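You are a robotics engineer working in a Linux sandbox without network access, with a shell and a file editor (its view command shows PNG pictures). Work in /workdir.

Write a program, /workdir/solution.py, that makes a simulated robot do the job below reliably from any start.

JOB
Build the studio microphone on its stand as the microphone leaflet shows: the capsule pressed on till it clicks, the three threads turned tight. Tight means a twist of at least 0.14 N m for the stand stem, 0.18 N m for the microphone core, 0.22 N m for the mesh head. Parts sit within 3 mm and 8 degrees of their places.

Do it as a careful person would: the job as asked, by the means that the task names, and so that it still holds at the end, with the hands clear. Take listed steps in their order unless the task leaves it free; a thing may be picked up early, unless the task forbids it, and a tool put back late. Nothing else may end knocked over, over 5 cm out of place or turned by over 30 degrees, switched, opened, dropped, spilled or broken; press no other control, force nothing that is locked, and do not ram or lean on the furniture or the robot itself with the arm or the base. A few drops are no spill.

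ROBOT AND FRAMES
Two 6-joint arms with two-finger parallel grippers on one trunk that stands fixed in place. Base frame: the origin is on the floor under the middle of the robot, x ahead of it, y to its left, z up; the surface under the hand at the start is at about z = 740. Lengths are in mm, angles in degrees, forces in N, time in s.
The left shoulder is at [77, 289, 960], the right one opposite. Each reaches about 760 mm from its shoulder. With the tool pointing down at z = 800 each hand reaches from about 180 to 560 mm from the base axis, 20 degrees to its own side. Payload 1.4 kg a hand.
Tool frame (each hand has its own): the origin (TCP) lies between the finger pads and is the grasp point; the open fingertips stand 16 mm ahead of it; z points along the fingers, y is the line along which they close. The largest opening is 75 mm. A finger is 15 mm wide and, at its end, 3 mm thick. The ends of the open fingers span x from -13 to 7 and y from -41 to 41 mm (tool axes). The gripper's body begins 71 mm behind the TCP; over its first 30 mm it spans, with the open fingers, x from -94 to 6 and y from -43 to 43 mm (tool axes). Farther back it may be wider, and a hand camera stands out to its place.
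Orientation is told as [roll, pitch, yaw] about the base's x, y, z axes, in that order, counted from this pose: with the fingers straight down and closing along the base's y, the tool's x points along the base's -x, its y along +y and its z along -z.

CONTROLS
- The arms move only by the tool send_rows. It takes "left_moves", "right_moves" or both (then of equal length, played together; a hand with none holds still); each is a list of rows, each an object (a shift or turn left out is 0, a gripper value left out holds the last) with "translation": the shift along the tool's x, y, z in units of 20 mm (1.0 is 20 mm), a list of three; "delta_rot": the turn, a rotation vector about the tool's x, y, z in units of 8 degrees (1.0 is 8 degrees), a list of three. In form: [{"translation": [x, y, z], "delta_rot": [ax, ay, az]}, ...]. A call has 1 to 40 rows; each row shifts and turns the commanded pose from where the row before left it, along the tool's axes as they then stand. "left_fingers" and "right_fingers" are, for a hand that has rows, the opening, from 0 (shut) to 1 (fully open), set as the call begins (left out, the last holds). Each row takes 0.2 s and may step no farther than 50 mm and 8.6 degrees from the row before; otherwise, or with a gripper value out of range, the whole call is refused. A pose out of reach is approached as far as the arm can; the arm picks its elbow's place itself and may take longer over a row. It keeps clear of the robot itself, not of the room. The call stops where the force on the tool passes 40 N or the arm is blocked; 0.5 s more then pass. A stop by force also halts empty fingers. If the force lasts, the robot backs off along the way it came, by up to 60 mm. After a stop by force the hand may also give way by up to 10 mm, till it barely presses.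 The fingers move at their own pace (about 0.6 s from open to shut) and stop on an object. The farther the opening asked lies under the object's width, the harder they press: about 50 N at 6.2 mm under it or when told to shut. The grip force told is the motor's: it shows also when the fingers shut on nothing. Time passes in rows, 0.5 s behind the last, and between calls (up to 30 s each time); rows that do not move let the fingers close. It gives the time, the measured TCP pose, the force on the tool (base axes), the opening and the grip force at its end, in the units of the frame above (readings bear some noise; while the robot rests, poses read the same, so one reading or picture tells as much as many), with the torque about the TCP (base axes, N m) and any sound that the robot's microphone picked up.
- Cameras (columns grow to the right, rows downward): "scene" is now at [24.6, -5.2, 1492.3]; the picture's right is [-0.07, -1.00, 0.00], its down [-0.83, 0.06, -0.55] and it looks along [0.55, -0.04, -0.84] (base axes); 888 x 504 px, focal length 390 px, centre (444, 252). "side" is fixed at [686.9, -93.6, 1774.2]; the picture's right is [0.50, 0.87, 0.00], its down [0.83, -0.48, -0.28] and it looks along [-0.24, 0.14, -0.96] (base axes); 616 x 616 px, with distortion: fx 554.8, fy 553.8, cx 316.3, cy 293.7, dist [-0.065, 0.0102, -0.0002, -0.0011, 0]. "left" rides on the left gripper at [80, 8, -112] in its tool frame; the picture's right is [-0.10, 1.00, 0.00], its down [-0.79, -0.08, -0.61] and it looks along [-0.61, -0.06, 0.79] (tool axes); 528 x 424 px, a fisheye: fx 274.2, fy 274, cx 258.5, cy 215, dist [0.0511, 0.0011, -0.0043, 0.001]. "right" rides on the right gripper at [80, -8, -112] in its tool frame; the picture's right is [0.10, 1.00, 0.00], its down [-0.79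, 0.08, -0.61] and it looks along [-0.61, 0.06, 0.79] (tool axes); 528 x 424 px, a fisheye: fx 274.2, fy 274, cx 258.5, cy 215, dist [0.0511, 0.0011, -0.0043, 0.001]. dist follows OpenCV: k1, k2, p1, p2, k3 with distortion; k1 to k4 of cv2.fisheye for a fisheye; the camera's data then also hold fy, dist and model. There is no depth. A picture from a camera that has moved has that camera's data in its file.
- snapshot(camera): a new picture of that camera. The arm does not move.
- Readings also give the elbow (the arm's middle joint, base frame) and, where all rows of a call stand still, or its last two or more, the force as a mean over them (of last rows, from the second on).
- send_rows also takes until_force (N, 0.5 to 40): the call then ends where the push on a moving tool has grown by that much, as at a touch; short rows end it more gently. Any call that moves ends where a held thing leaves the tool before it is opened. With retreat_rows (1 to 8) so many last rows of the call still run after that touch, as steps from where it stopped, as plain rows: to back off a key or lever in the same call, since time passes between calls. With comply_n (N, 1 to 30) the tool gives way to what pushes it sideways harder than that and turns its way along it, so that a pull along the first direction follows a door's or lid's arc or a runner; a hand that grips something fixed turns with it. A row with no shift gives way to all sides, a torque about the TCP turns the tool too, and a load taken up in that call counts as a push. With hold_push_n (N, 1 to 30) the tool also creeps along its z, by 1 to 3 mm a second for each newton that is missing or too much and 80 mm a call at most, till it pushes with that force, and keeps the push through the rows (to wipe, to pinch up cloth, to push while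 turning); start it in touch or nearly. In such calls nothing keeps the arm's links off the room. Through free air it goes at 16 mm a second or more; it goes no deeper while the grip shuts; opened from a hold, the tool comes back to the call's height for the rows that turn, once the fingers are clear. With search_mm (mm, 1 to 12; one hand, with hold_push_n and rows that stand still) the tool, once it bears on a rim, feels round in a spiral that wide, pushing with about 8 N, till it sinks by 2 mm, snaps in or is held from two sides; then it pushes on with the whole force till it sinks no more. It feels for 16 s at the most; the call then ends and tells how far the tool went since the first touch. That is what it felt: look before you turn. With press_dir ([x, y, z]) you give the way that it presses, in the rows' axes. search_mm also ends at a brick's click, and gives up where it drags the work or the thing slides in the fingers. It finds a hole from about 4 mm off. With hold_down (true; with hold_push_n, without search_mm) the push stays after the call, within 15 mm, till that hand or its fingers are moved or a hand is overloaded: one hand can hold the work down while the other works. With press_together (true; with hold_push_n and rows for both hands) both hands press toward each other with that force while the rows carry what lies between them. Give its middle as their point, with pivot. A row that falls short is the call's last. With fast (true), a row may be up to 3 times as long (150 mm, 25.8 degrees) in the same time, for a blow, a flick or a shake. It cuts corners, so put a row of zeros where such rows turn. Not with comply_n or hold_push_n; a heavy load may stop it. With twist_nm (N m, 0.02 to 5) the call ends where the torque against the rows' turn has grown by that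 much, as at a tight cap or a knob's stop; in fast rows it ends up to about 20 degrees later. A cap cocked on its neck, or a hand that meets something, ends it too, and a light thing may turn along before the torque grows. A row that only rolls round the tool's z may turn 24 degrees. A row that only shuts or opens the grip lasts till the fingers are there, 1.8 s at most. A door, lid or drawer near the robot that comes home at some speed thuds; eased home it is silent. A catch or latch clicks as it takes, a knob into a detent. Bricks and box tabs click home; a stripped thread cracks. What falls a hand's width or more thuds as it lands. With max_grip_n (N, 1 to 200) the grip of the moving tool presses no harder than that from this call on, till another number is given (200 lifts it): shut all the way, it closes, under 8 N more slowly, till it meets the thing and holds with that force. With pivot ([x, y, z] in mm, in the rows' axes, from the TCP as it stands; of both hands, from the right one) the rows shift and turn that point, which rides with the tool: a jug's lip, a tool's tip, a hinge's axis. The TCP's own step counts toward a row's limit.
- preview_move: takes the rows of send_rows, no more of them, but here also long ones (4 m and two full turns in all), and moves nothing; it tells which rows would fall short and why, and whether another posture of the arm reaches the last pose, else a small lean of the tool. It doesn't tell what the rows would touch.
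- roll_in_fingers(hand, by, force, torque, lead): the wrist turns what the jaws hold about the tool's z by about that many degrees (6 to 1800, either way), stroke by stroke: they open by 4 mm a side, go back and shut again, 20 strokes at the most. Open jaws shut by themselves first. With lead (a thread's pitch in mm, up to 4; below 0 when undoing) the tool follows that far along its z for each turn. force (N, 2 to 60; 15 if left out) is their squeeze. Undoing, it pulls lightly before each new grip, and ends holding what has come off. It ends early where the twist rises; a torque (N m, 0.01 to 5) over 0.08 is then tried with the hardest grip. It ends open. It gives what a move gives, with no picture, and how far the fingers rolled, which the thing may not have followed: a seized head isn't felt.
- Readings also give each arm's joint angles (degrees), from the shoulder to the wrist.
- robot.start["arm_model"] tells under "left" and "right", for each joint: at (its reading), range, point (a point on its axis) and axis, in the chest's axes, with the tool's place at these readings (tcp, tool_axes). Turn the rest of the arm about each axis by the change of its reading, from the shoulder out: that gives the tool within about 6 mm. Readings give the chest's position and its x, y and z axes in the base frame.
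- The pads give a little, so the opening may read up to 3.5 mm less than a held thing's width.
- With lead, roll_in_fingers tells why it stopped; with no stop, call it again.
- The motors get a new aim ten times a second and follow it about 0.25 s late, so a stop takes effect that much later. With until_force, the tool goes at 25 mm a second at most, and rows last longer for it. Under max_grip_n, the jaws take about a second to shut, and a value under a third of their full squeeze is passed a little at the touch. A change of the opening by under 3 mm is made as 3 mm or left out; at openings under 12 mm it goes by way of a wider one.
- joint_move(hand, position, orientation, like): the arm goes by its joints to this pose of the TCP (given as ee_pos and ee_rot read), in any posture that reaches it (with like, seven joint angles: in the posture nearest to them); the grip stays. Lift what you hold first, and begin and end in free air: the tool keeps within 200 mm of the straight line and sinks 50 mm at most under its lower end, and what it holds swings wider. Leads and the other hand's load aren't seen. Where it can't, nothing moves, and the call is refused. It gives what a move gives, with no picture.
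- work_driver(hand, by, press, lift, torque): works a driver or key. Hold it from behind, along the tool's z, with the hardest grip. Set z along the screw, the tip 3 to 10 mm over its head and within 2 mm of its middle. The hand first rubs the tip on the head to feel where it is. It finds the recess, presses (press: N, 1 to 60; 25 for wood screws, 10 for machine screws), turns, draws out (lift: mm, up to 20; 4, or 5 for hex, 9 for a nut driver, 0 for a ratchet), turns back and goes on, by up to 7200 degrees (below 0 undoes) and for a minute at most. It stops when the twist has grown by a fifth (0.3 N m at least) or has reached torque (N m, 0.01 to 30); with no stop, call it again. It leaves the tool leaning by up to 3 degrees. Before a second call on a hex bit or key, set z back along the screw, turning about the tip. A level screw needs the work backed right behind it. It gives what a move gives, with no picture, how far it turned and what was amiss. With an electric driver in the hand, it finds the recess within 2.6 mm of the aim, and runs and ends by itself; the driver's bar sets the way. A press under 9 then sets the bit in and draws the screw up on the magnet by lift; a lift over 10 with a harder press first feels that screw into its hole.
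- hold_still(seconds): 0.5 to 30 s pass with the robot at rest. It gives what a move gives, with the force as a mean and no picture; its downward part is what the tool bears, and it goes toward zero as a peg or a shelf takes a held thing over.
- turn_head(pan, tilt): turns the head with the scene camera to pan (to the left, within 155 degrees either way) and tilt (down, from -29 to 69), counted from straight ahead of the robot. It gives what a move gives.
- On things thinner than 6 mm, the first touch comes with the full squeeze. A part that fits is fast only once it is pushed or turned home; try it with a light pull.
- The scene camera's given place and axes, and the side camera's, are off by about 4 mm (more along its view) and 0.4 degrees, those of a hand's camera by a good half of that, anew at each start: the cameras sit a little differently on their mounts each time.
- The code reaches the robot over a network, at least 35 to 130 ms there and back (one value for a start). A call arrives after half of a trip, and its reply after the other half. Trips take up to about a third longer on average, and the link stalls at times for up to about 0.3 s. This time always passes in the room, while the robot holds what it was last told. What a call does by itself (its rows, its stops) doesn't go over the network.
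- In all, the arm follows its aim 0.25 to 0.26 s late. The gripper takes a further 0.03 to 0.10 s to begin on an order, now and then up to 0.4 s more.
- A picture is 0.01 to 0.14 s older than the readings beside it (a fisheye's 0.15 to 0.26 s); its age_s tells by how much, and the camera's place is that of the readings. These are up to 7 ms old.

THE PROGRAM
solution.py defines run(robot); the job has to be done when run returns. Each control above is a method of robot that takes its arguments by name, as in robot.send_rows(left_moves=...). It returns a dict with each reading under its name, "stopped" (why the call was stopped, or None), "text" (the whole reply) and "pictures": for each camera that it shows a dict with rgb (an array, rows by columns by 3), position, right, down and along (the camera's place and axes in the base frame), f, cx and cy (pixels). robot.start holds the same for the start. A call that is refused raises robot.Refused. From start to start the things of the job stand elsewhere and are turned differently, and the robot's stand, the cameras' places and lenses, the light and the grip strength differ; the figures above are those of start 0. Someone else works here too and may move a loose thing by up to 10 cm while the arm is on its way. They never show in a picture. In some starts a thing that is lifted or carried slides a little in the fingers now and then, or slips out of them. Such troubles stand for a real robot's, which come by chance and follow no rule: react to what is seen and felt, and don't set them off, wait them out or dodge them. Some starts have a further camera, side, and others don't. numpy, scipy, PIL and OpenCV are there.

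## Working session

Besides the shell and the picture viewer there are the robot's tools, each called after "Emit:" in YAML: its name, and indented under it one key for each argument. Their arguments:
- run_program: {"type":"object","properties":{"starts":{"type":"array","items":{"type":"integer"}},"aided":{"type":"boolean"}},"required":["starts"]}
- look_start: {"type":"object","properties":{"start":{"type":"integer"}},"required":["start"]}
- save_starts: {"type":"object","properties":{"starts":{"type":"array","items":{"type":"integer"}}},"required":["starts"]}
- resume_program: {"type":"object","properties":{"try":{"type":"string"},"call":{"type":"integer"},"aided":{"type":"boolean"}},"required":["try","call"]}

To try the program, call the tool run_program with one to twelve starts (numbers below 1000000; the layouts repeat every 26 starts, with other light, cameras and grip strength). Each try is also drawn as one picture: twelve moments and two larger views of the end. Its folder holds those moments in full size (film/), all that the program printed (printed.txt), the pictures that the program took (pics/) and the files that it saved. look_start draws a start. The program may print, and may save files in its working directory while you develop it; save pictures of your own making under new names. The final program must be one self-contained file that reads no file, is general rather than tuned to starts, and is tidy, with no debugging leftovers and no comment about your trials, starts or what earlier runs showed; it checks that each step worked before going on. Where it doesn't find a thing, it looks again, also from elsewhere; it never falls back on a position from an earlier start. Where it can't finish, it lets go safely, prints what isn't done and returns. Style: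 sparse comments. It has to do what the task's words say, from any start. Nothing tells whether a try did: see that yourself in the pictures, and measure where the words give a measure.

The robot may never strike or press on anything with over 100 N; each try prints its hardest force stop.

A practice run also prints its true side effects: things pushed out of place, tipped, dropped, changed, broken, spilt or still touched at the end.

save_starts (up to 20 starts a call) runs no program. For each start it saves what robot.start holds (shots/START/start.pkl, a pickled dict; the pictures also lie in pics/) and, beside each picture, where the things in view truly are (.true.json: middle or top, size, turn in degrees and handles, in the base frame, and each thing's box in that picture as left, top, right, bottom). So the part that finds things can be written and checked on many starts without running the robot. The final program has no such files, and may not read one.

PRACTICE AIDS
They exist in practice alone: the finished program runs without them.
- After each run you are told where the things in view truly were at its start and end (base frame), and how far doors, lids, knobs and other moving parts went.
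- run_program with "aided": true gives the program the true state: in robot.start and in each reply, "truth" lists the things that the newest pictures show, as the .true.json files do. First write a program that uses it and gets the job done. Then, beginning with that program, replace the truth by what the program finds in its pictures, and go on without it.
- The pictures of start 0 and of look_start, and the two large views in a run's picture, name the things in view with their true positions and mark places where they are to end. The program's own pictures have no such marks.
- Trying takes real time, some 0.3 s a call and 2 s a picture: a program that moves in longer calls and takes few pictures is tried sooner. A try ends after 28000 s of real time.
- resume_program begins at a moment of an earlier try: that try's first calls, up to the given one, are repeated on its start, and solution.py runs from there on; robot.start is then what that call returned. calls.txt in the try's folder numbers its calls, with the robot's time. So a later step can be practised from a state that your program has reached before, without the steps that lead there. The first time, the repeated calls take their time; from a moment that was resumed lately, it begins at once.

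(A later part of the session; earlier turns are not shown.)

```bash
cd /workdir; cat src/00* src/10_geometry.py src/20_camera.py src/30_parts.py src/35_room.py
```

```text
"""Builds the studio microphone on its stand.

Lengths are in mm, angles in degrees, poses are 4x4 matrices in the base frame. Every round part
has its origin in the middle of its underside and z along its axis.
"""
import itertools
from collections import namedtuple
from functools import cached_property

import cv2
import numpy as np
from scipy.sparse.csgraph import dijkstra
from scipy.spatial.transform import Rotation

X, Y, Z = np.eye(3)
TOOL_DOWN = np.diag([-1.0, 1.0, -1.0])


class Trouble(Exception):
    """A step did not work out."""


# ---------------------------------------------------------------- geometry

def norm(v):
    return np.linalg.norm(v, axis=-1)


def unit(v):
    return v / (norm(v)[..., None] + 1e-12)


def dot(a, b):
    return (a * b).sum(-1)


def angle_between(a, b):
    return np.degrees(np.arccos(np.clip(dot(a, b), -1, 1)))


def turn(vector):
    """Rotation matrices for rotation vectors in degrees."""
    v = np.radians(vector)
    return Rotation.from_rotvec(v.reshape(-1, 3)).as_matrix().reshape(v.shape + (3,))


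def about(axis, angle):
    return turn(np.multiply.outer(angle, axis))


def turn_vector(R):
    return np.degrees(Rotation.from_matrix(R).as_rotvec())


def heading(angle):
    return about(Z, angle)[..., 0]


def bearing(v):
    return np.degrees(np.arctan2(v[..., 1], v[..., 0]))


def pose(R=np.eye(3), p=(0, 0, 0)):
    T = np.zeros(np.broadcast_shapes(np.shape(R)[:-2], np.shape(p)[:-1]) + (4, 4))
    T[..., :3, :3], T[..., :3, 3], T[..., 3, 3] = R, p, 1
    return T


def shift(p):
    return pose(p=p)


def rotate(R, v):
    return (R[..., :3, :3] @ np.asarray(v, float)[..., None])[..., 0]


def inverse(T):
    R = np.swapaxes(T[..., :3, :3], -1, -2)
    return pose(R, -rotate(R, T[..., :3, 3]))


def carry(T, points):
    """Points (n, 3) under the poses T (..., 4, 4)."""
    return np.asarray(points) @ np.swapaxes(T[..., :3, :3], -1, -2) + T[..., None, :3, 3]


def nudge(T, step):
    """Shift by step[:3] and turn by step[3:] about the pose's own origin, in the outer axes."""
    return pose(turn(step[..., 3:]) @ T[..., :3, :3], T[..., :3, 3] + step[..., :3])


def step_between(A, B):
    R = B[..., :3, :3] @ np.swapaxes(A[..., :3, :3], -1, -2)
    return np.concatenate([B[..., :3, 3] - A[..., :3, 3], turn_vector(R)], -1)


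def swing(point, axis, angle):
    """The motion that turns the world about a line."""
    return shift(point) @ pose(about(axis, angle)) @ shift(-np.asarray(point))


def axis_pose(origin, axis):
    """A pose with z along axis."""
    z = unit(np.asarray(axis, float))
    x = unit(np.cross(np.where(np.abs(z[..., 2:]) > 0.9, Y, Z), z))
    return pose(np.stack([x, np.cross(z, x), z], -1), origin)


def aim(yaw, pitch, roll=0.0):
    """Tool axes: fingers pitched from straight down toward the heading yaw, rolled about themselves."""
    return about(Z, yaw) @ about(Y, -np.asarray(pitch, float)) @ TOOL_DOWN @ about(Z, roll)


def straight(A, B, mm=10.0, degrees=4.0):
    """Poses from A (left out) to B along a line."""
    step = step_between(A, B)
    n = int(np.ceil(max(norm(step[:3]) / mm, norm(step[3:]) / degrees, 1e-6)))
    return nudge(A, np.outer(np.arange(1, n + 1) / n, step))


def grid(*values):
    return [g.ravel() for g in np.meshgrid(*values, indexing="ij")]


def joined(pieces):
    return tuple(map(np.concatenate, zip(*pieces)))


def robust_fit(residuals, x, steps, prior, sigma, weight=1.0, rounds=3):
    """Gauss-Newton with outliers weighed down; residuals takes a batch of parameter vectors."""
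    for _ in range(rounds):
        r = residuals(np.vstack([x, x + np.diag(steps)]))
        J, r = ((r[1:] - r[0]) / steps[:, None]).T, r[0]
        w = weight / (sigma * (1 + (r / (2 * sigma)) ** 2)) ** 2
        info = J.T @ (J * w[:, None]) + prior
        x = x - np.linalg.solve(info, J.T @ (w * r) + prior @ x)
    return x, info


# ---------------------------------------------------------------- kinematics

class Chain:
    """One arm. Its six joints are counted from the pose with the upper arm upright and the tool down."""

    UPPER, FORE, WRIST, TOOL = 264.0, np.array([245.0, 0, 60]), 73.95, np.array([44.0, 0, 166.3])
    LIMITS = np.array([[-140, 140], [-88, 118], [-88, 85], [-178, -2], [-88, 88], [-118, 118]], float)

    def __init__(self, start, side):
        points = np.array(start["arm_model"][side]["point"]) + start["chest position"]
        self.root = np.r_[points[0, :2], points[1, 2]]
        self.neck = norm(points[1] - self.root)

    def links(self, q):
        """Shoulder, elbow, fourth joint, wrist centre, and the tool's pose."""
        base = about(Z, q[..., 0])
        upper, fore, wrist = (base @ about(Y, q[..., 1:k].sum(-1)) for k in (2, 3, 4))
        shoulder = self.root + self.neck * base[..., 0]
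        elbow = shoulder + self.UPPER * upper[..., 2]
        fourth = elbow + fore @ self.FORE
        centre = fourth - self.WRIST * wrist[..., 2]
        R = wrist @ about(X, q[..., 4]) @ about(Z, q[..., 5]) @ TOOL_DOWN
        return shoulder, elbow, fourth, centre, pose(R, centre + R @ self.TOOL)

    def tool(self, q):
        return self.links(q)[4]

    def motor(self, q):
        """The far end of the motor that stands out from the wrist centre."""
        return self.links(q)[3] + rotate(about(Z, q[..., 0]) @ about(Y, q[..., 1:4].sum(-1)), [72, 0, 3])

    def joints(self, T):
        """Joint angles for the poses T; not a number where the arm is too short."""
        R = T[..., :3, :3]
        w = T[..., :3, 3] - R @ self.TOOL - self.root
        yaw = bearing(w)
        M = about(Z, -yaw) @ R @ TOOL_DOWN
        pitch = np.arctan2(M[..., 0, 2], M[..., 2, 2])
        r = norm(w[..., :2]) - self.neck + self.WRIST * np.sin(pitch)
        h = w[..., 2] + self.WRIST * np.cos(pitch)
        d, a, b = np.hypot(r, h), self.UPPER, norm(self.FORE)
        with np.errstate(invalid="ignore"):
            upper = np.arctan2(r, h) - np.arccos((a * a + d * d - b * b) / (2 * a * d))
            bend = np.pi / 2 - np.arccos((a * a + b * b - d * d) / (2 * a * b))
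        fore = bend + np.arctan2(self.FORE[2], self.FORE[0])
        return np.degrees(np.stack([np.radians(yaw), upper, fore, pitch - upper - fore,
                                    -np.arcsin(np.clip(M[..., 1, 2], -1, 1)),
                                    np.arctan2(M[..., 1, 0], M[..., 1, 1])], -1))

    def room(self, q):
        """Degrees left to the nearest joint limit or to the stretched elbow."""
        room = np.minimum(q - self.LIMITS[:, 0], self.LIMITS[:, 1] - q).min(-1)
        return np.nan_to_num(np.minimum(room, (q[..., 2] + 68) / 2), nan=-90)

    def jacobian(self, q):
        """Tool motion (mm, degrees) per degree of each joint."""
        return step_between(self.tool(q), self.tool(q + 0.01 * np.eye(6))).T / 0.01

    def gravity(self, q):
        """Rough torques (N m) of the arm's weight on its joints."""
        shoulder, elbow, fourth, centre, T = self.links(q)
        hand = T[..., :3, 3] + rotate(T, [-30, 0, -110])
        out = heading(q[..., 0])
        side = np.cross(Z, out)
        on_fourth = 9 * (hand - fourth)
        on_elbow = 9 * (hand - elbow) + 10 * (fourth - elbow)
        on_shoulder = on_elbow + 30 * (elbow - shoulder)
        roll = -9 * dot(hand - centre, side) * np.cos(np.radians(q[..., 1:4].sum(-1)))
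        return np.stack([dot(on_shoulder, out), dot(on_elbow, out), dot(on_fourth, out), roll], -1) / 1000


# ---------------------------------------------------------------- cameras

def sample(image, uv):
    flat = np.asarray(uv, np.float32).reshape(-1, 2)
    n = len(flat)
    rows = np.resize(flat, (max(1, -(-n // 1024)) * 1024, 2)).reshape(-1, 1024, 2)
    out = cv2.remap(image, rows, None, cv2.INTER_LINEAR, borderMode=cv2.BORDER_REPLICATE)
    return out.reshape((-1,) + image.shape[2:])[:n].reshape(uv.shape[:-1] + image.shape[2:])


class View:
    """A picture with its lens and the pose T of its camera (x right, y down, z along)."""

    def __init__(self, picture):
        self.rgb = picture["rgb"].astype(np.float32)
        axes = np.array([picture["right"], picture["down"], picture["along"]]).T
        self.T = pose(Rotation.from_matrix(axes).as_matrix(), picture["position"])
        self.focal = np.array([picture["f"], picture.get("fy", picture["f"])])
        self.centre = np.array([picture["cx"], picture["cy"]]) - 0.5
        self.fisheye = picture["dist"] if picture.get("model") == "fisheye" else None
        self.log = np.log(cv2.GaussianBlur(self.rgb, (0, 0), 0.8) + 6)
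        self.green = self.log[..., 1] - self.log[..., 0]
        self.bright = self.log.mean(-1)
        self.covered = np.zeros(self.green.shape, np.uint8)

    @cached_property
    def slopes(self):
        """Colour slopes along the columns and the rows, relative to the light around; shading counts less."""
        smooth = cv2.GaussianBlur(self.rgb, (0, 0), 0.8)
        light = cv2.GaussianBlur(self.rgb, (0, 0), 3.0) + 14
        slopes = [np.gradient(smooth, axis=k) / light for k in (1, 0)]
        return [2.5 * s - 1.8 * s.mean(-1, keepdims=True) for s in slopes]

    @property
    def eye(self):
        return self.T[:3, 3]

    def _stretch(self, angle):
        k, a = self.fisheye, angle * angle
        return 1 + a * (k[0] + a * (k[1] + a * (k[2] + a * k[3])))

    def lens(self, q):
        """Pixels of points given in the camera's axes."""
        if self.fisheye is None:
            return q[..., :2] / np.maximum(q[..., 2:], 1e-3) * self.focal + self.centre
        r = np.hypot(q[..., 0], q[..., 1]) + 1e-9
        angle = np.arctan2(r, q[..., 2])
        return q[..., :2] * (angle * self._stretch(angle) / r)[..., None] * self.focal + self.centre

    def pixels(self, points):
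        return self.lens((points - self.eye) @ self.T[:3, :3])

    def rays(self, uv):
        xy = (uv - self.centre) / self.focal
        angle = r = norm(xy) + 1e-9
        if self.fisheye is None:
            angle = np.arctan(r)
        else:
            for _ in range(6):
                angle = r / self._stretch(angle)
        return np.concatenate([xy * (np.sin(angle) / r)[..., None], np.cos(angle)[..., None]], -1) @ self.T[:3, :3].T

    def ground(self, uv, z):
        d = self.rays(uv)
        return self.eye + d * ((z - self.eye[2]) / np.minimum(d[..., 2], -1e-3))[..., None]

    def pixel_grid(self):
        h, w = self.green.shape
        return np.stack(np.meshgrid(np.arange(w, dtype=float), np.arange(h, dtype=float)), -1)

    def inside(self, uv, border=5):
        h, w = self.green.shape
        ok = (uv >= border).all(-1) & (uv[..., 0] < w - border) & (uv[..., 1] < h - border)
        ok &= sample(self.covered, uv) == 0
        return ok if self.fisheye is None else ok & (norm(uv - self.centre) < 305)

    def shade(self, mask, points, grow):
        """Marks in mask what a convex thing with these points covers."""
        points = points[dot(unit(points - self.eye), self.T[:3, 2]) > 0.2]
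        if len(points) > 2:
            hull = cv2.convexHull(np.round(self.pixels(points)).astype(np.int32))
            cv2.fillConvexPoly(mask, hull, 255)
            cv2.polylines(mask, [hull], True, 255, 2 * grow + 1)

    def across(self, points, tangents, outward):
        """Pixels of edge points, with the picture's directions along and across each edge."""
        uv = self.pixels(points)
        along = unit(self.pixels(points + 0.1 * tangents) - uv)
        normal = along[:, ::-1] * [1, -1]
        return uv, along, normal * np.where(dot(normal, self.pixels(points + 0.1 * outward) - uv) < 0, -1, 1)[:, None]

    @staticmethod
    def profiles(image, uv, along, normal, offsets):
        line = uv[:, None] + offsets[:, None] * normal[:, None]
        return sum(sample(image, line + k * along[:, None]) for k in (-1.5, 0, 1.5)) / 3

    def find_steps(self, image, floor, points, tangents, outward, reach):
        """Where image falls outward by most, from above floor, near each edge point."""
        uv, along, normal = self.across(points, tangents, outward)
        offsets = np.arange(-reach - 2, reach + 2.1, 0.5)
        level = self.profiles(image, uv, along, normal, offsets)
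        fall = (level[:, :-8] - level[:, 8:]) * (level[:, :-8] > floor)
        uv = uv + offsets[4:-4][fall.argmax(1), None] * normal
        colour = self.profiles(self.rgb, uv, along, normal, np.arange(-3, 3.1, 0.25))
        first, last = colour[:, :3].mean(1)[:, None], colour[:, -3:].mean(1)[:, None]
        share = dot(colour - first, last - first) / (dot(last - first, last - first) + 1e-6)
        uv = uv + normal * np.clip(0.25 * (0.5 - np.clip(share, -0.2, 1.2))[:, 3:-3].sum(1), -2, 2)[:, None]
        return uv, normal, (fall.max(1) > 0.1) & self.inside(uv)

    def locate(self, outline, image, floor, covariance):
        """Refines the camera's pose on known edges, and with eight unknowns also the place of the loose ones.

        Gives the step, its covariance, which edge points were matched and which are loose.
        """
        start, prior, step = self.T, np.linalg.inv(covariance), np.zeros(len(covariance))

        def project(points, loose, steps):
            slide = steps[..., 6:] @ np.eye(3)[:len(step) - 6]
            points = points + loose[:, None] * slide[..., None, :]
            return self.lens(carry(inverse(nudge(start, steps[..., :6])), points))

        points, _, _, loose = outline()
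        seen = self.inside(self.pixels(points))
        if seen.sum() < 12:
            return step, covariance, np.zeros(len(points), bool), loose
        moved = project(points[seen], loose[seen], np.linalg.cholesky(covariance).T)
        doubt = np.percentile(np.sqrt(((moved - self.pixels(points[seen])) ** 2).sum((0, 2))), 70)
        for reach in [r for r in (32, 22, 14) if r < 3 * doubt] + [8, 5, 3, 3]:
            points, tangents, outward, loose = outline()
            slid = points + np.outer(loose, step[6:] @ np.eye(3)[:len(step) - 6])
            uv, normal, ok = self.find_steps(image, floor, slid, tangents, outward, reach)

            def misses(steps):
                return dot(project(points, loose, steps) - uv, normal)

            step, info = robust_fit(misses, step, np.full(len(step), 0.01), prior, max(0.3, reach / 5 - 0.3), 0.3 * ok)
            self.T = nudge(start, step[:6])
        return step, np.linalg.inv(info), ok & (np.abs(misses(step)) < 0.8), loose


# ---------------------------------------------------------------- the work board

TABLE_Z, BOARD_Z = 740.0, 752.0
BOARD_HALF = np.array([135.0, 310.0])


def polyline(corners, spacing):
    """Points along a chain of corners, and the piece of line that each stands for."""
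    pieces = []
    for a, b in zip(corners, corners[1:]):
        n = max(1, round(norm(b - a) / spacing))
        pieces.append((a + np.outer((np.arange(n) + 0.5) / n, b - a), np.tile((b - a) / n, (n, 1))))
    return joined(pieces)


def rectangle(half, spacing):
    signs = np.array([[1, 1, 0], [-1, 1, 0], [-1, -1, 0], [1, -1, 0], [1, 1, 0]])
< truncated lines 368-402 >
...eye), view.green, floor, covariance)


def find_board(view):
    """The pose of the middle of the board's top in the head camera's picture, or None."""
    place = view.ground(view.pixel_grid(), BOARD_Z)
    near = (np.abs(place[..., 0] - 500) < 350) & (np.abs(place[..., 1]) < 650)
    green = cv2.medianBlur(view.green, 5)
    mask = near & (green > np.percentile(green[near], 95) - 0.13)
    count, labels, stats, _ = cv2.connectedComponentsWithStats(
        cv2.morphologyEx(mask.astype(np.uint8), cv2.MORPH_OPEN, np.ones((3, 3))))
    if count < 2:
        return None
    top = place[labels == 1 + stats[1:, cv2.CC_STAT_AREA].argmax()]
    middle, size, yaw = cv2.minAreaRect(top[:, :2].astype(np.float32))
    if np.abs(np.sort(size) - 2 * BOARD_HALF).max() > 45:
        return None
    yaw = (yaw + (90 if size[0] > size[1] else 0) + 90) % 180 - 90
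    board = pose(about(Z, yaw), [*middle, BOARD_Z])
    told = view.T
    if locate_on_board(view, board, None, np.diag([8, 8, 5, 0.4, 0.4, 1.0]) ** 2)[2].sum() < 90:
        return None
    seen = told @ inverse(view.T) @ board
    level = pose(about(Z, bearing(seen[:3, 0])), [*seen[:2, 3], BOARD_Z])
    view.T = level @ inverse(board) @ view.T
    return level


# ---------------------------------------------------------------- parts

# A cylinder (half: radius, half height) or a box (three half sizes), and the room to leave round it.
Solid = namedtuple("Solid", "T half pad")
# A stretch of wall to grip, with the turn about the part's axis that sets it square to the pads.
Band = namedtuple("Band", "radius low high spin", defaults=[0])

# Means and spreads of red over green, blue over green, brightness (logs, against the board) and graininess.
LOOKS = {
    "hole": [(0.32, -0.12, -1.0, 0.05), (0.08, 0.13, 0.65, 0.07)],
    "black": [(0.27, 0.02, -0.95, 0.04), (0.09, 0.12, 0.45, 0.06)],
    "metal": [(0.28, -0.06, -0.2, 0.08), (0.10, 0.09, 0.42, 0.07)],
    "mesh": [(0.28, -0.03, -0.25, 0.17), (0.07, 0.08, 0.45, 0.08)],
    "works": [(0.28, -0.10, -0.6, 0.12), (0.17, 0.25, 0.6, 0.09)],
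    "red": [(1.4, -0.06, -0.65, 0.04), (0.35, 0.10, 0.42, 0.08)],
    "blue": [(-0.1, 0.48, -0.6, 0.06), (0.18, 0.15, 0.42, 0.08)],
    "beige": [(0.3, -0.10, 0.05, 0.03), (0.05, 0.06, 0.42, 0.035)],
    "gold": [(0.26, -0.9, -0.8, 0.08), (0.15, 0.38, 0.55, 0.09)],
    "white": [(0.27, 0.0, 0.55, 0.06), (0.05, 0.06, 0.3, 0.08)]}


def box(T, low, high, pad=0):
    low, high = np.array(low, float), np.array(high, float)
    return Solid(T @ shift((low + high) / 2), (high - low) / 2, pad)


def corners(solid):
    if len(solid.half) == 3:
        return carry(solid.T, np.c_[tuple(grid(*[np.linspace(-h, h, 2 + int(h / 12)) for h in solid.half]))])
    rim = solid.half[0] * heading(np.arange(0, 360, 24.0))
    heights = np.linspace(-1, 1, 2 + int(solid.half[1] / 12)) * solid.half[1]
    return carry(solid.T, np.vstack([rim + z * Z for z in heights]))


class Round:
    """A turned shape. Its profile runs from the middle of the underside to that of the top, as (r, z, look)."""

    def __init__(self, *profile, T=pose()):
        points = np.array([(0, 0)] + [corner[:2] for corner in profile], float)
        self.T, self.sides = T, [(a, b, corner[2]) for a, b, corner in zip(points, points[1:], profile)]
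        walls = [(a[0], a[1], b[1]) for a, b, _ in self.sides if a[0] == b[0]]
        runs = [list(run) for _, run in itertools.groupby(walls, lambda wall: wall[0])]
        self.bands = [Band(run[0][0], run[0][1], run[-1][2]) for run in runs]
        self.solids = [Solid(T @ shift([0, 0, (low + high) / 2]), (r, (high - low) / 2), 0) for r, low, high, _ in self.bands]

    def surface(self, spacing):
        """Points on the surface, their normals scaled by area, and their looks."""
        rings = []
        for a, b, look in self.sides:
            rows = max(1, round(norm(b - a) / spacing))
            for k in range(rows if look else 0):
                (r, z), (dr, dz) = a + (b - a) * (k + 0.5) / rows, (b - a) / rows
                n = max(4, round(2 * np.pi * r / spacing))
                out = heading((np.arange(n) + k / 2) * 360 / n)
                rings.append((carry(self.T, r * out + z * Z), rotate(self.T, dz * out - dr * Z) * 2 * np.pi * r / n,
                              np.full(n, list(LOOKS).index(look))))
        return joined(rings)

    def outline(self, eye, spacing):
        """Points on the edges that face the eye, and the piece of edge that each stands for."""
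        eye, edges = carry(inverse(self.T), [eye])[0], []
        for (a, b, _), (_, c, _) in zip(self.sides, self.sides[1:]):
            n = max(8, round(2 * np.pi * b[0] / spacing))
            out = heading(np.arange(n) * 360 / n)
            points = b[0] * out + b[1] * Z
            seen = np.any([dot(dz * out - dr * Z, eye - points) > 0 for dr, dz in (b - a, c - b)], 0)
            edges.append((points[seen], np.cross(Z, out[seen]) * 2 * np.pi * b[0] / n))
        for r, low, high, _ in self.bands:
            for sign in (1, -1) if norm(eye[:2]) > r else ():
                out = r * heading(bearing(eye) + sign * np.degrees(np.arccos(r / norm(eye[:2]))))
                edges.append(polyline([out + low * Z, out + high * Z], spacing))
        points, pieces = joined(edges)
        return carry(self.T, points), rotate(self.T, pieces)


class Block:
    """A box, with the same methods as a turned shape."""

    def __init__(self, low, high, look):
        self.ends, self.look = np.array([low, high], float), list(LOOKS).index(look)
        self.solids = [box(pose(), low, high)]

    def surface(self, spacing):
        size, faces = self.ends[1] - self.ends[0], []
        for axis, end in itertools.product(range(3), (0, 1)):
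            shares = [[end] if k == axis else (np.arange(n) + 0.5) / n for k, n in enumerate(np.ceil(size / spacing))]
            points = self.ends[0] + np.c_[tuple(grid(*shares))] * size
            normal = (2 * end - 1) * np.eye(3)[axis] * size.prod() / size[axis] / len(points)
            faces.append((points, np.tile(normal, (len(points), 1)), np.full(len(points), self.look)))
        return joined(faces)

    def outline(self, eye, spacing):
        facing, edges = np.array([eye < self.ends[0], eye > self.ends[1]]), []
        for axis, i, j in itertools.product(range(3), (0, 1), (0, 1)):
            if facing[i, axis - 1] or facing[j, axis - 2]:
                ends = self.ends.copy()
                ends[:, axis - 1], ends[:, axis - 2] = self.ends[i, axis - 1], self.ends[j, axis - 2]
                edges.append(polyline(ends, spacing))
        return joined(edges)


class Part:
    """A part of the job; pose is where it is believed to lie, None while that is unknown or it is held.

    seat is its place on the stand's base. It has to be lined up at entry and passes what stands there at over;
    it comes to rest at play, from where it is screwed or pressed down. All three are heights over the seat.
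    """

    def __init__(self, name, shapes, seat=(0, 0, 0), entry=0, over=0, play=0, squeeze=30, bands=None, either_way=False,
                 spins=np.arange(0, 360, 10.0)):
        self.name, self.shapes, self.seat = name, shapes, shift(seat)
        self.entry, self.over, self.play = entry, max(entry, over), play
        self.squeeze, self.either_way, self.spins = squeeze, either_way, spins
        self.bands = bands or [band for band in shapes[0].bands if band.radius > 10]
        self.points = np.vstack([corners(solid) for solid in self.solids(pose())])
        self.radius, self.height = norm(self.points[:, :2]).max(), self.points[:, 2].max()
        self.hull = joined([shape.surface(3.5) for shape in shapes])[0]
        self.skin = joined([shape.surface(np.sqrt(self.radius * min(self.height, 50)) / 5) for shape in shapes])
        self.pose, self.fitted = None, False

    def outline(self, eye, spacing):
        return joined([shape.outline(eye, spacing) for shape in self.shapes])

    def solids(self, T=None, pad=0):
        T = self.pose if T is None else T
        return [Solid(T @ solid.T, solid.half, pad) for shape in self.shapes for solid in shape.solids]

    def middle(self, T=None):
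        T = self.pose if T is None else T
        return T[..., :3, 3] + T[..., :3, 2] * self.height / 2

    def around(self, middle, axis):
        return axis_pose(middle - unit(axis) * self.height / 2, axis)

    def lowest(self, T):
        """Height of the lowest point under the poses T."""
        lows = []
        for place, half, _ in self.solids(T):
            up = np.abs(place[..., 2, :3])
            up = up if len(half) == 3 else np.stack([norm(up[..., :2]), up[..., 2]], -1)
            lows.append(place[..., 2, 3] - up @ half)
        return np.min(lows, 0)

    def rest(self, T, board):
        """The poses T (n, 4, 4), raised or lowered till the part touches the table or the board."""
        inside = (BOARD_HALF - np.abs(carry(inverse(board), self.middle(T))[:, :2])).min(1)
        lift = np.where(inside > 0, BOARD_Z, TABLE_Z) - self.lowest(T)
        edge = np.abs(inside) < np.hypot(self.radius, self.height / 2)
        points = carry(inverse(board) @ T[edge], self.hull)
        over = (np.abs(points[..., 0]) < BOARD_HALF[0]) & (np.abs(points[..., 1]) < BOARD_HALF[1])
        lift[edge] = np.maximum(TABLE_Z - self.lowest(T[edge]), np.where(over, -points[..., 2], -np.inf).max(1))
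        return shift(np.outer(lift, Z)) @ T


def make_parts():
    """The stand's base, then the other parts in the leaflet's order."""
    return [
        Part("stand base", [Round((72, 0, "black"), (72, 14, "black"), (19, 14, "black"), (12, 22, "black"),
                                  (4.6, 22, "black"), (4.6, 33, "metal"), (0, 33, "metal")),
                            Block([-63, -13, 14], [-45, 13, 30], "metal")]),
        Part("stand stem", [Round((5, 0, "hole"), (12, 0, "metal"), (12, 42, "metal"), (4.5, 42, "metal"),
                                  (4.5, 62, "metal"), (0, 62, "metal"))], (0, 0, 22), entry=11, play=5),
        Part("rubber damper", [Round((4.8, 0, None), (16.8, 0, "red"), (16.8, 10, "red"), (4.8, 10, "red"), (0, 10, None))],
             (0, 0, 64), entry=20, squeeze=12, either_way=True),
        Part("microphone core", [Round((5.5, 0, "hole"), (21.8, 0, "black"), (21.8, 18, "black"), (17.5, 18, "black"),
                                       (17.5, 68, "works"), (17.5, 82, "metal"), (2.7, 82, "metal"), (2.7, 91, "gold"),
                                       (0, 91, "gold"))], (0, 0, 74.5), entry=9.5, play=4),
        Part("sleeve", [Round((18.2, 0, "hole"), (22, 0, "beige"), (22, 48, "beige"), (18.2, 48, "beige"), (0, 48, "hole"))],
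             (0, 0, 92.5), entry=64, over=73, squeeze=20, either_way=True),
        Part("trim ring", [Round((18.4, 0, None), (22.8, 0, "blue"), (22.8, 9, "blue"), (18.4, 9, "blue"), (0, 9, None))],
             (0, 0, 140.5), entry=16, over=25, squeeze=20, either_way=True),
        Part("capsule", [Round((2.7, 0, "hole"), (12.5, 0, "gold"), (12.5, 19.7, "gold"), (9.8, 20, "gold"), (0, 20, "white"))],
             (0, 0, 157), entry=8.5, play=1.5),
        Part("mesh head", [Round((18.5, 0, "hole"), (22.5, 0, "metal"), (22.5, 11.7, "metal"), (22.5, 45, "mesh"),
                                 (20.2, 46, "metal"), (0, 46, "mesh"))], (0, 0, 149), entry=7.5, over=28, play=5, squeeze=25),
        Part("pop shield", [Block([-2, -5, 0], [2, 5, 18], "metal"), Block([-3.5, -6, 18], [3.5, 6, 127], "black"),
                            Round((36.3, 0, "black"), (36.3, 8, "black"), (0, 8, "black"), T=pose(about(Y, 90), [-4, 0, 162.7]))],
             (-54, 0, 14), entry=16, bands=[Band(6, 45, 120), Band(3.5, 45, 120, 90)], spins=np.array([0.0, 180]))]


# ---------------------------------------------------------------- keeping clear

# Through a finger: z, the pad's back edge in x (its front edge is at PAD_FRONT), the thickness.
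FINGER = np.array([[14.7, -8, 3.2], [7, -13.5, 4.2], [-1.5, -22, 5.5], [-14, -31, 8.3], [-26, -40, 13.3],
                   [-43, -65, 20], [-60, -90, 26]])
PAD_FRONT = 7.0
HOLDER = np.array([70.0, -240, 0])


def hand_balls(opening):
    """The hand as balls (x, y, z, radius) in the tool's frame."""
    balls = []
    for z, back, thickness in FINGER:
        r = thickness / 2
        count = 2 + int((PAD_FRONT - back - thickness) / max(8, 1.4 * r))
        balls += [(x, sign * (opening / 2 + r), z, r)
                  for x in np.linspace(back + r, PAD_FRONT - r, count) for sign in (1, -1)]
    balls += [(x, y, -87, 17) for x in (-80, -56, -32, -8) for y in (-30, 0, 30)]
    balls += [(-44, 0, -125, 42), (-44, 0, -166, 45), (15, 0, -125, 12), (40, 0, -124, 12), (62, 0, -122, 14),
              (85, 0, -119, 26)]
    return np.array(balls, float)


def hand_pieces(opening):
    """Corner points of the two fingers and the body, in the tool's frame."""
    finger = np.array([(x, opening / 2 + y, z) for z, back, thickness in FINGER
                       for x in (back, PAD_FRONT) for y in (0, thickness)])
    body = np.c_[tuple(grid(np.linspace(-94, 8, 4), np.linspace(-50, 50, 5), np.array([-56.0, -100, -160])))]
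    return finger, finger * [1, -1, 1], body


def gaps(points, solid):
    """Signed distances of points from a solid."""
    q = np.abs((points - solid.T[:3, 3]) @ solid.T[:3, :3])
    if len(solid.half) == 2:
        q = np.stack([np.hypot(q[..., 0], q[..., 1]), q[..., 2]], -1)
    q = q - solid.half
    return norm(np.maximum(q, 0)) + np.minimum(q.max(-1), 0) - solid.pad


def clearance(centres, radii, solids, enough=40.0):
    """The least gap of each set of balls (n, m, 3) to the solids, up to enough."""
    least = np.full(len(centres), enough)
    middle = (centres.max(1) + centres.min(1)) / 2
    size = (norm(centres - middle[:, None]) + radii).max(1)
    for solid in solids:
        near = gaps(middle, solid) - size < least
        if near.any():
            least[near] = np.minimum(least[near], (gaps(centres[near], solid) - radii).min(1))
    return least


def rod(a, b, radius, pad=0):
    return Solid(axis_pose((a + b) / 2, b - a), (radius, norm(b - a) / 2), pad)


def floors(board):
    return [box(board, [-900, -1500, -300], [900, 1500, TABLE_Z - BOARD_Z]), box(board, [*-BOARD_HALF, -50], [*BOARD_HALF, 0])]


def fixtures(board):
    """The board's peg, the shield's holder and the robot's own stand."""
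    return [box(board, [-65, 135, -5], [-55, 145, 8], 2), box(board, HOLDER - [9, 13, 5], HOLDER + [9, 13, 16], 2),
            box(pose(), [-400, -470, 0], [185, 470, 895], 10)]


def keep_out(board):
    """The space that other people's things take up round the work place."""
    return [box(board, [340, -1500, -50], [900, 1500, 280], 5), box(board, [-125, -1500, -50], [125, -335, 32], 3),
            box(board, [125, -1500, -50], [900, -335, 65], 3), box(board, [-900, 640, -50], [900, 1500, 150], 5)]cat: 'src/00*': No such file or directory
```

```bash
cd /workdir; sed -n 150,200p src/20_camera.py; cat src/37_sight.py
```

```text
    """Points along a chain of corners, and the piece of line that each stands for."""
    pieces = []
    for a, b in zip(corners, corners[1:]):
        n = max(1, round(norm(b - a) / spacing))
        pieces.append((a + np.outer((np.arange(n) + 0.5) / n, b - a), np.tile((b - a) / n, (n, 1))))
    return joined(pieces)


def rectangle(half, spacing):
    signs = np.array([[1, 1, 0], [-1, 1, 0], [-1, -1, 0], [1, -1, 0], [1, 1, 0]])
    points, tangents = polyline(signs * np.r_[half, 0], spacing)
    return points, tangents, np.cross(tangents, Z)


def green_outline(board, base, eye):
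    """The edges of the board's green top: its rim and, where its place is known, the stand base's outline."""
    points, tangents, outward = rectangle(BOARD_HALF, 8)
    edges = [(carry(board, points), rotate(board, tangents), rotate(board, outward), np.zeros(len(points), bool))]
    if base is not None:
        out = heading(np.arange(0, 360, 4.0))
        facing = dot(out, eye - base - 72 * out)
        for side, (r, z, fillet) in ((facing > 15, (67.5, 5.3, 5.3)), (facing < -15, (68.5, 10, 4.4))):
            n = out[side]
            centres = base + r * n + z * Z
            bulge = unit((eye - centres)[:, 2:] * n - dot(eye - centres, n)[:, None] * Z)
            edges.append((centres + fillet * bulge, np.cross(Z, n), -bulge, np.ones(len(n), bool)))
    return joined(edges)


def board_colour(view, board):
    """The board's log colour in this picture, or None where too little of it shows."""
    x, y = grid(np.arange(-125, 126, 8.0), np.arange(-300, 301, 8.0))
    uv = view.pixels(carry(board, np.c_[x, y, 0 * x]))
    colours = sample(view.log, uv[view.inside(uv)])
    green = colours[:, 1] - colours[:, 0]
    if len(green) < 30 or np.percentile(green, 90) < 0.1:
        return None
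    colours = colours[green > np.percentile(green, 90) - 0.08]
    return np.median(colours - colours.mean(1)[:, None], 0) + np.percentile(colours.mean(1), 65)


def locate_on_board(view, board, base, covariance):
    colour = board_colour(view, board)
    floor = np.inf if colour is None else colour[1] - colour[0] - 0.16
    return view.locate(lambda: green_outline(board, base, view.eye), view.green, floor, covariance)


def find_board(view):
    """The pose of the middle of the board's top in the head camera's picture, or None."""
    place = view.ground(view.pixel_grid(), BOARD_Z)
    near = (np.abs(place[..., 0] - 500) < 350) & (np.abs(place[..., 1]) < 650)


# ---------------------------------------------------------------- finding parts

# Where parts may lie, in the board's frame.
AREA_LOW, AREA_HIGH = np.array([-183.0, -340]), np.array([330.0, 630])
Find = namedtuple("Find", "part pose score colour edges seen halo")


def hidden(points, eye, solids):
    """Which points the solids hide from the eye."""
    steps = np.r_[1, 2.5, 5, 8, np.arange(12, 60, 6), np.arange(60, 300, 8)]
    rays = points[:, None] + np.minimum(steps, norm(eye - points)[:, None])[..., None] * unit(eye - points)[:, None]
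    return clearance(rays, np.zeros(len(steps)), [solid._replace(pad=0) for solid in solids], 0.0) < -0.3


def line_median(top, valid, axis):
    """Medians of the valid cells in long runs along one axis of a top view."""
    values = np.moveaxis(np.where(valid[..., None], top, np.inf), axis, -1)
    values = np.pad(values, [(0, 0), (0, 0), (48, 48)], constant_values=np.inf)
    runs = np.sort(np.lib.stride_tricks.sliding_window_view(values, 97, -1)[..., ::4], -1)
    middle = np.take_along_axis(runs, np.isfinite(runs).sum(-1, keepdims=True) // 2 % 25, -1)[..., 0]
    return np.moveaxis(np.nan_to_num(middle, posinf=9), -1, axis)


def log_density(offsets, spread):
    return -(2.5 * np.log1p((offsets / spread) ** 2 / 4) + np.log(spread)).sum(-1)


def weigh_looks(view, board, fixtures):
    """Notes in the view, for each pixel and look, how much likelier that look is than the bare table or board."""
    white = board_colour(view, board)
    view.odds = np.zeros(view.green.shape + (len(LOOKS),), np.float32)
    if white is None:
        return
    log = view.log - white.astype(np.float32)
    colour = np.dstack([log[..., 0] - log[..., 1], log[..., 2] - log[..., 1], log.mean(-1)])
    raw = np.log(view.rgb.mean(-1) + 14)
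    grain = cv2.medianBlur(cv2.GaussianBlur(np.abs(raw - cv2.medianBlur(raw, 5)), (0, 0), 1.2), 3)
    uv = view.pixel_grid()
    top, low = (carry(inverse(board), view.ground(uv, z))[..., :2] for z in (BOARD_Z, TABLE_Z))
    blur = 1.5 + 1.5 * norm(view.eye - board[:3, 3]) / view.focal[0]
    green = (np.abs(top) < BOARD_HALF - blur).all(-1)
    table = ((np.abs(top) > BOARD_HALF + blur).any(-1) & (np.abs(low) > BOARD_HALF + blur).any(-1)
             & ((low > AREA_LOW) & (low < AREA_HIGH)).all(-1))
    known = np.zeros_like(view.covered)
    for solid in fixtures:
        view.shade(known, corners(solid), 1)
    free = view.inside(uv, 1) & (known == 0) & (green | table)
    if not free.any():
        return
    x, y = np.meshgrid(*[np.arange(a, b, 3) for a, b in zip(AREA_LOW, AREA_HIGH)], indexing="ij")
    cells = view.pixels(carry(board, np.stack([x, y, 0 * x + TABLE_Z - BOARD_Z], -1)))
    plan, valid = sample(colour, cells), view.inside(cells, 1) & (sample(np.float32(free & table), cells) == 1)
    at = (low[free] - AREA_LOW)[:, ::-1] / 3
    seen = np.c_[colour[free], np.maximum(0, grain[free] - np.median(grain[free]))]
    ground = -np.inf
    for axis in (0, 1):
        usual = sample(np.ascontiguousarray(line_median(plan, valid, axis)), at) * table[free, None]
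        offsets = seen - np.pad(usual, [(0, 0), (0, 1)])
        dark, glare = np.clip(-offsets[:, 2:3], 0, 1.3), np.clip(offsets[:, 2:3], 0, 0.6)
        spread = np.array([0.03, 0.04, 0.09, 0.02])
        other = log_density(offsets + dark * [0, 0, 1, 0] - glare * [-0.15, 0.25, 1, 0],
                            spread + dark * [0.03, 0.06, 0, 0.02] + glare * [0.1, 0.15, 0, 0])
        ground = np.maximum(ground, np.maximum(log_density(offsets, spread), other - 2.2 - (dark + glare)[:, 0]))
    for k, (mean, spread) in enumerate(LOOKS.values()):
        own = log_density(seen - mean, np.array(spread))
        view.odds[free, k] = np.clip(own - np.maximum(ground, 2), -3, 4)


def colour_score(view, part, poses, keep=slice(None)):
    """The evidence of the colours for each pose, and the area that faces the camera, both in mm2."""
    points, normals, looks = (values[keep] for values in part.skin)
    sight = unit(carry(inverse(poses), view.eye[None]) - points)
    area = np.maximum(dot(sight, normals), 0)
    uv = np.round(view.pixels(carry(poses, points))).astype(int)
    rows, columns = np.clip(uv[..., 1], 0, view.odds.shape[0] - 1), np.clip(uv[..., 0], 0, view.odds.shape[1] - 1)
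    return (view.odds[rows, columns, looks] * area).sum(-1), area.sum(-1)


def edge_score(view, part, T, solids, focus=None):
    """A function that tells how well the picture's edges follow the outline at poses near T, and its length."""
    scale = view.focal[0] / norm(part.middle(T) - view.eye)
    points, pieces = part.outline(carry(inverse(T), [view.eye])[0], max(1.5, 2.5 / scale, part.radius / 10))
    world = carry(T, points)
    uv = view.pixels(world)
    along = (view.pixels(world + 0.1 * rotate(T, pieces)) - uv) / 0.1
    seen = view.inside(uv, 3) & ~hidden(world, view.eye, solids + part.solids(T))
    weights = norm(along) / scale / (1 if focus is None else 1 + (norm(world - focus) / 40) ** 2)
    points, weights, along = points[seen], weights[seen], unit(along[seen])

    def score(poses):
        if not len(points):
            return np.zeros(len(poses))
        uv = view.pixels(carry(poses, points))
        gx, gy = (sample(slope, uv) for slope in view.slopes)
        across = norm(gx * along[:, 1:] - gy * along[:, :1])
        stray = norm(gx * along[:, :1] + gy * along[:, 1:])
        return np.sqrt(np.maximum(across - stray, 0) + 0.004) @ weights

    return score, weights.sum() + 1e-6


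def climb(score_near, place, spread, rounds=9, count=120):
    """Finds the best pose by drawing ever closer samples. place turns parameters into poses."""
    draw = np.random.default_rng(0)
    x, shape = np.zeros(len(spread)), np.diag(np.square(spread, dtype=float))
    for k in range(rounds):
        if k % 3 == 0:
            score = score_near(place(x[None])[0])
        trials = np.vstack([x, draw.multivariate_normal(x, shape, count)])
        best = trials[np.argsort(-score(place(trials), trials))[:count // 8]]
        weights = np.linspace(2, 0.2, len(best))
        shape = 0.25 * shape + 0.75 * np.einsum("n,ni,nj->ij", weights, best - x, best - x) / weights.sum()
        x = weights @ best / weights.sum()
    return place(x[None])[0]


def likeness(views, part, T, solids):
    """A function that scores poses near T in all views, and the outline length and area that show."""
    terms = []
    for view in views:
        points = carry(T, part.skin[0])
        keep = view.inside(view.pixels(points), 1) & ~hidden(points, view.eye, solids)
        area = colour_score(view, part, T[None], keep)[1][0]
        terms.append((view, keep, area) + edge_score(view, part, T, solids))

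    def parts_of(poses):
        return (sum(colour_score(view, part, poses, keep)[0] for view, keep, _, _, _ in terms),
                sum(edges(poses) - PLAIN_EDGE * length for _, _, _, edges, length in terms))

    return parts_of, sum(term[2] for term in terms) + 1e-6, sum(term[4] for term in terms)


PLAIN_EDGE, EDGE_WEIGHT = 0.2, 70


def surroundings(view, part, T):
    """The share of a band round the part's outline that is not bare ground."""
    inner, outer = np.zeros_like(view.covered), np.zeros_like(view.covered)
    scale = view.focal[0] / norm(T[:3, 3] - view.eye)
    for solid in part.solids(T):
        view.shade(inner, corners(solid), int(1 + 2 * scale))
        view.shade(outer, corners(solid), int(2 + 7 * scale))
    return (view.odds[outer > inner].max(-1, initial=0) > 1).sum() / max(1, (outer > inner).sum())


def fit_resting(views, part, T, board, solids, reach, rounds=9, count=96):
    """The part's resting pose near T that suits the views best."""
    def score_near(T):
        parts_of = likeness(views, part, T, solids)[0]
        return lambda poses, _: np.array([1, EDGE_WEIGHT]) @ parts_of(poses)

    middle, axis = part.middle(T), T[:3, 2]
    inside = (BOARD_HALF - np.abs(carry(inverse(board), middle[None])[0, :2])).min()
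    leaning = abs(inside) < np.hypot(part.radius, part.height / 2)
    upright = abs(axis[2]) > 0.7
    if upright and not leaning:
        axis, turns = Z * np.sign(axis[2]), [0, 0]
    elif upright:
        turns = [2.5 * reach, 2.5 * reach]
    else:
        turns = [3 * reach, 2.5 * reach if leaning else 1.5]
    pivots = np.array([X, Y] if upright else [Z, unit(np.cross(Z, axis))])

    def place(x):
        return part.rest(part.around(middle + x[:, :2] @ [X, Y], rotate(turn(x[:, 2:] @ pivots), axis)), board)

    T = climb(score_near, place, [reach, reach] + turns, rounds, count)
    parts_of, area, length = likeness(views, part, T, solids)
    colour, edges = np.ravel(parts_of(T[None]))
    whole = sum(colour_score(view, part, T[None])[1][0] for view in views)
    halo = np.mean([surroundings(view, part, T) for view in views])
    return Find(part, T, colour + EDGE_WEIGHT * edges - 2 * halo * area, colour / area, edges / length, area / whole, halo)


def propose(view, part, board, solids, count):
    """Rough poses at which the colours suit the part."""
    step = max(5, part.radius / 2.5)
    x, y = grid(*[np.arange(a, b, step) for a, b in zip(AREA_LOW, AREA_HIGH)])
    floor = np.where((np.abs(np.c_[x, y]) < BOARD_HALF).all(1), BOARD_Z, TABLE_Z)
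    places = carry(board, np.c_[x, y, floor - BOARD_Z + min(part.radius, part.height / 2)])
    out = np.vstack([np.zeros(3), heading(np.arange(0, 360, 45.0)) * 0.8 * part.radius])
    own = cv2.GaussianBlur(view.odds[..., np.unique(part.skin[2])].max(-1), (0, 0), 1.0)
    merit = np.maximum(sample(own, view.pixels(places[:, None] + out)), -0.5).mean(1)
    merit[(clearance(places[:, None], np.zeros(1), solids) < 2) | ~view.inside(view.pixels(places))] = 0
    best = np.argsort(-merit)[:min(400, (merit > 0.1).sum())]
    if not len(best):
        return []
    ways = heading(np.arange(0, 180 if part.either_way else 360, 22.5))
    axes = np.vstack([Z, -Z, ways] if part.height > part.radius else [Z, Z + 0.7 * ways[::2], Z - 0.7 * ways[::2]])
    poses = part.around(places[best, None], axes[None])
    poses[..., 2, 3] += (floor[best, None] - part.lowest(poses)) * (part.height > part.radius)
    poses = poses.reshape(-1, 4, 4)
    scores = colour_score(view, part, poses, slice(None, None, 3))[0]
    found = []
    while len(found) < count and scores.max() > 0:
        T = poses[scores.argmax()]
        apart = norm(part.middle(poses) - part.middle(T)) / (part.radius + part.height / 2)
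        alike = np.abs(poses[:, :3, 2] @ T[:3, 2]) if part.either_way else poses[:, :3, 2] @ T[:3, 2]
        scores[apart < 1] *= np.where(alike[apart < 1] > 0.5, 0, 0.7)
        found.append(T)
    return found


def overlap(a, b):
    return clearance(carry(a.pose, a.part.hull)[None], np.zeros(1), b.part.solids(b.pose))[0] < -3


def search(view, parts, board, solids):
    """Where the parts show in the view; each place goes to the part that explains it best."""
    finds = []
    for part in parts:
        starts = propose(view, part, board, solids, 7 if part.height > part.radius else 2)
        if part.pose is not None and view.inside(view.pixels(part.middle()[None]))[0]:
            starts.append(part.pose)
        rough = [fit_resting([view], part, T, board, solids, 4, 6, 64) for T in starts]
        finds += [fit_resting([view], part, find.pose, board, solids, 1.5, 6, 64)
                  for find in sorted(rough, key=lambda find: -find.score)[:3]]
    chosen = []
    for find in sorted(finds, key=lambda find: -find.score):
        if not any(find.part is other.part or overlap(find, other) or overlap(other, find) for other in chosen):
            chosen.append(find)
    return chosen
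```

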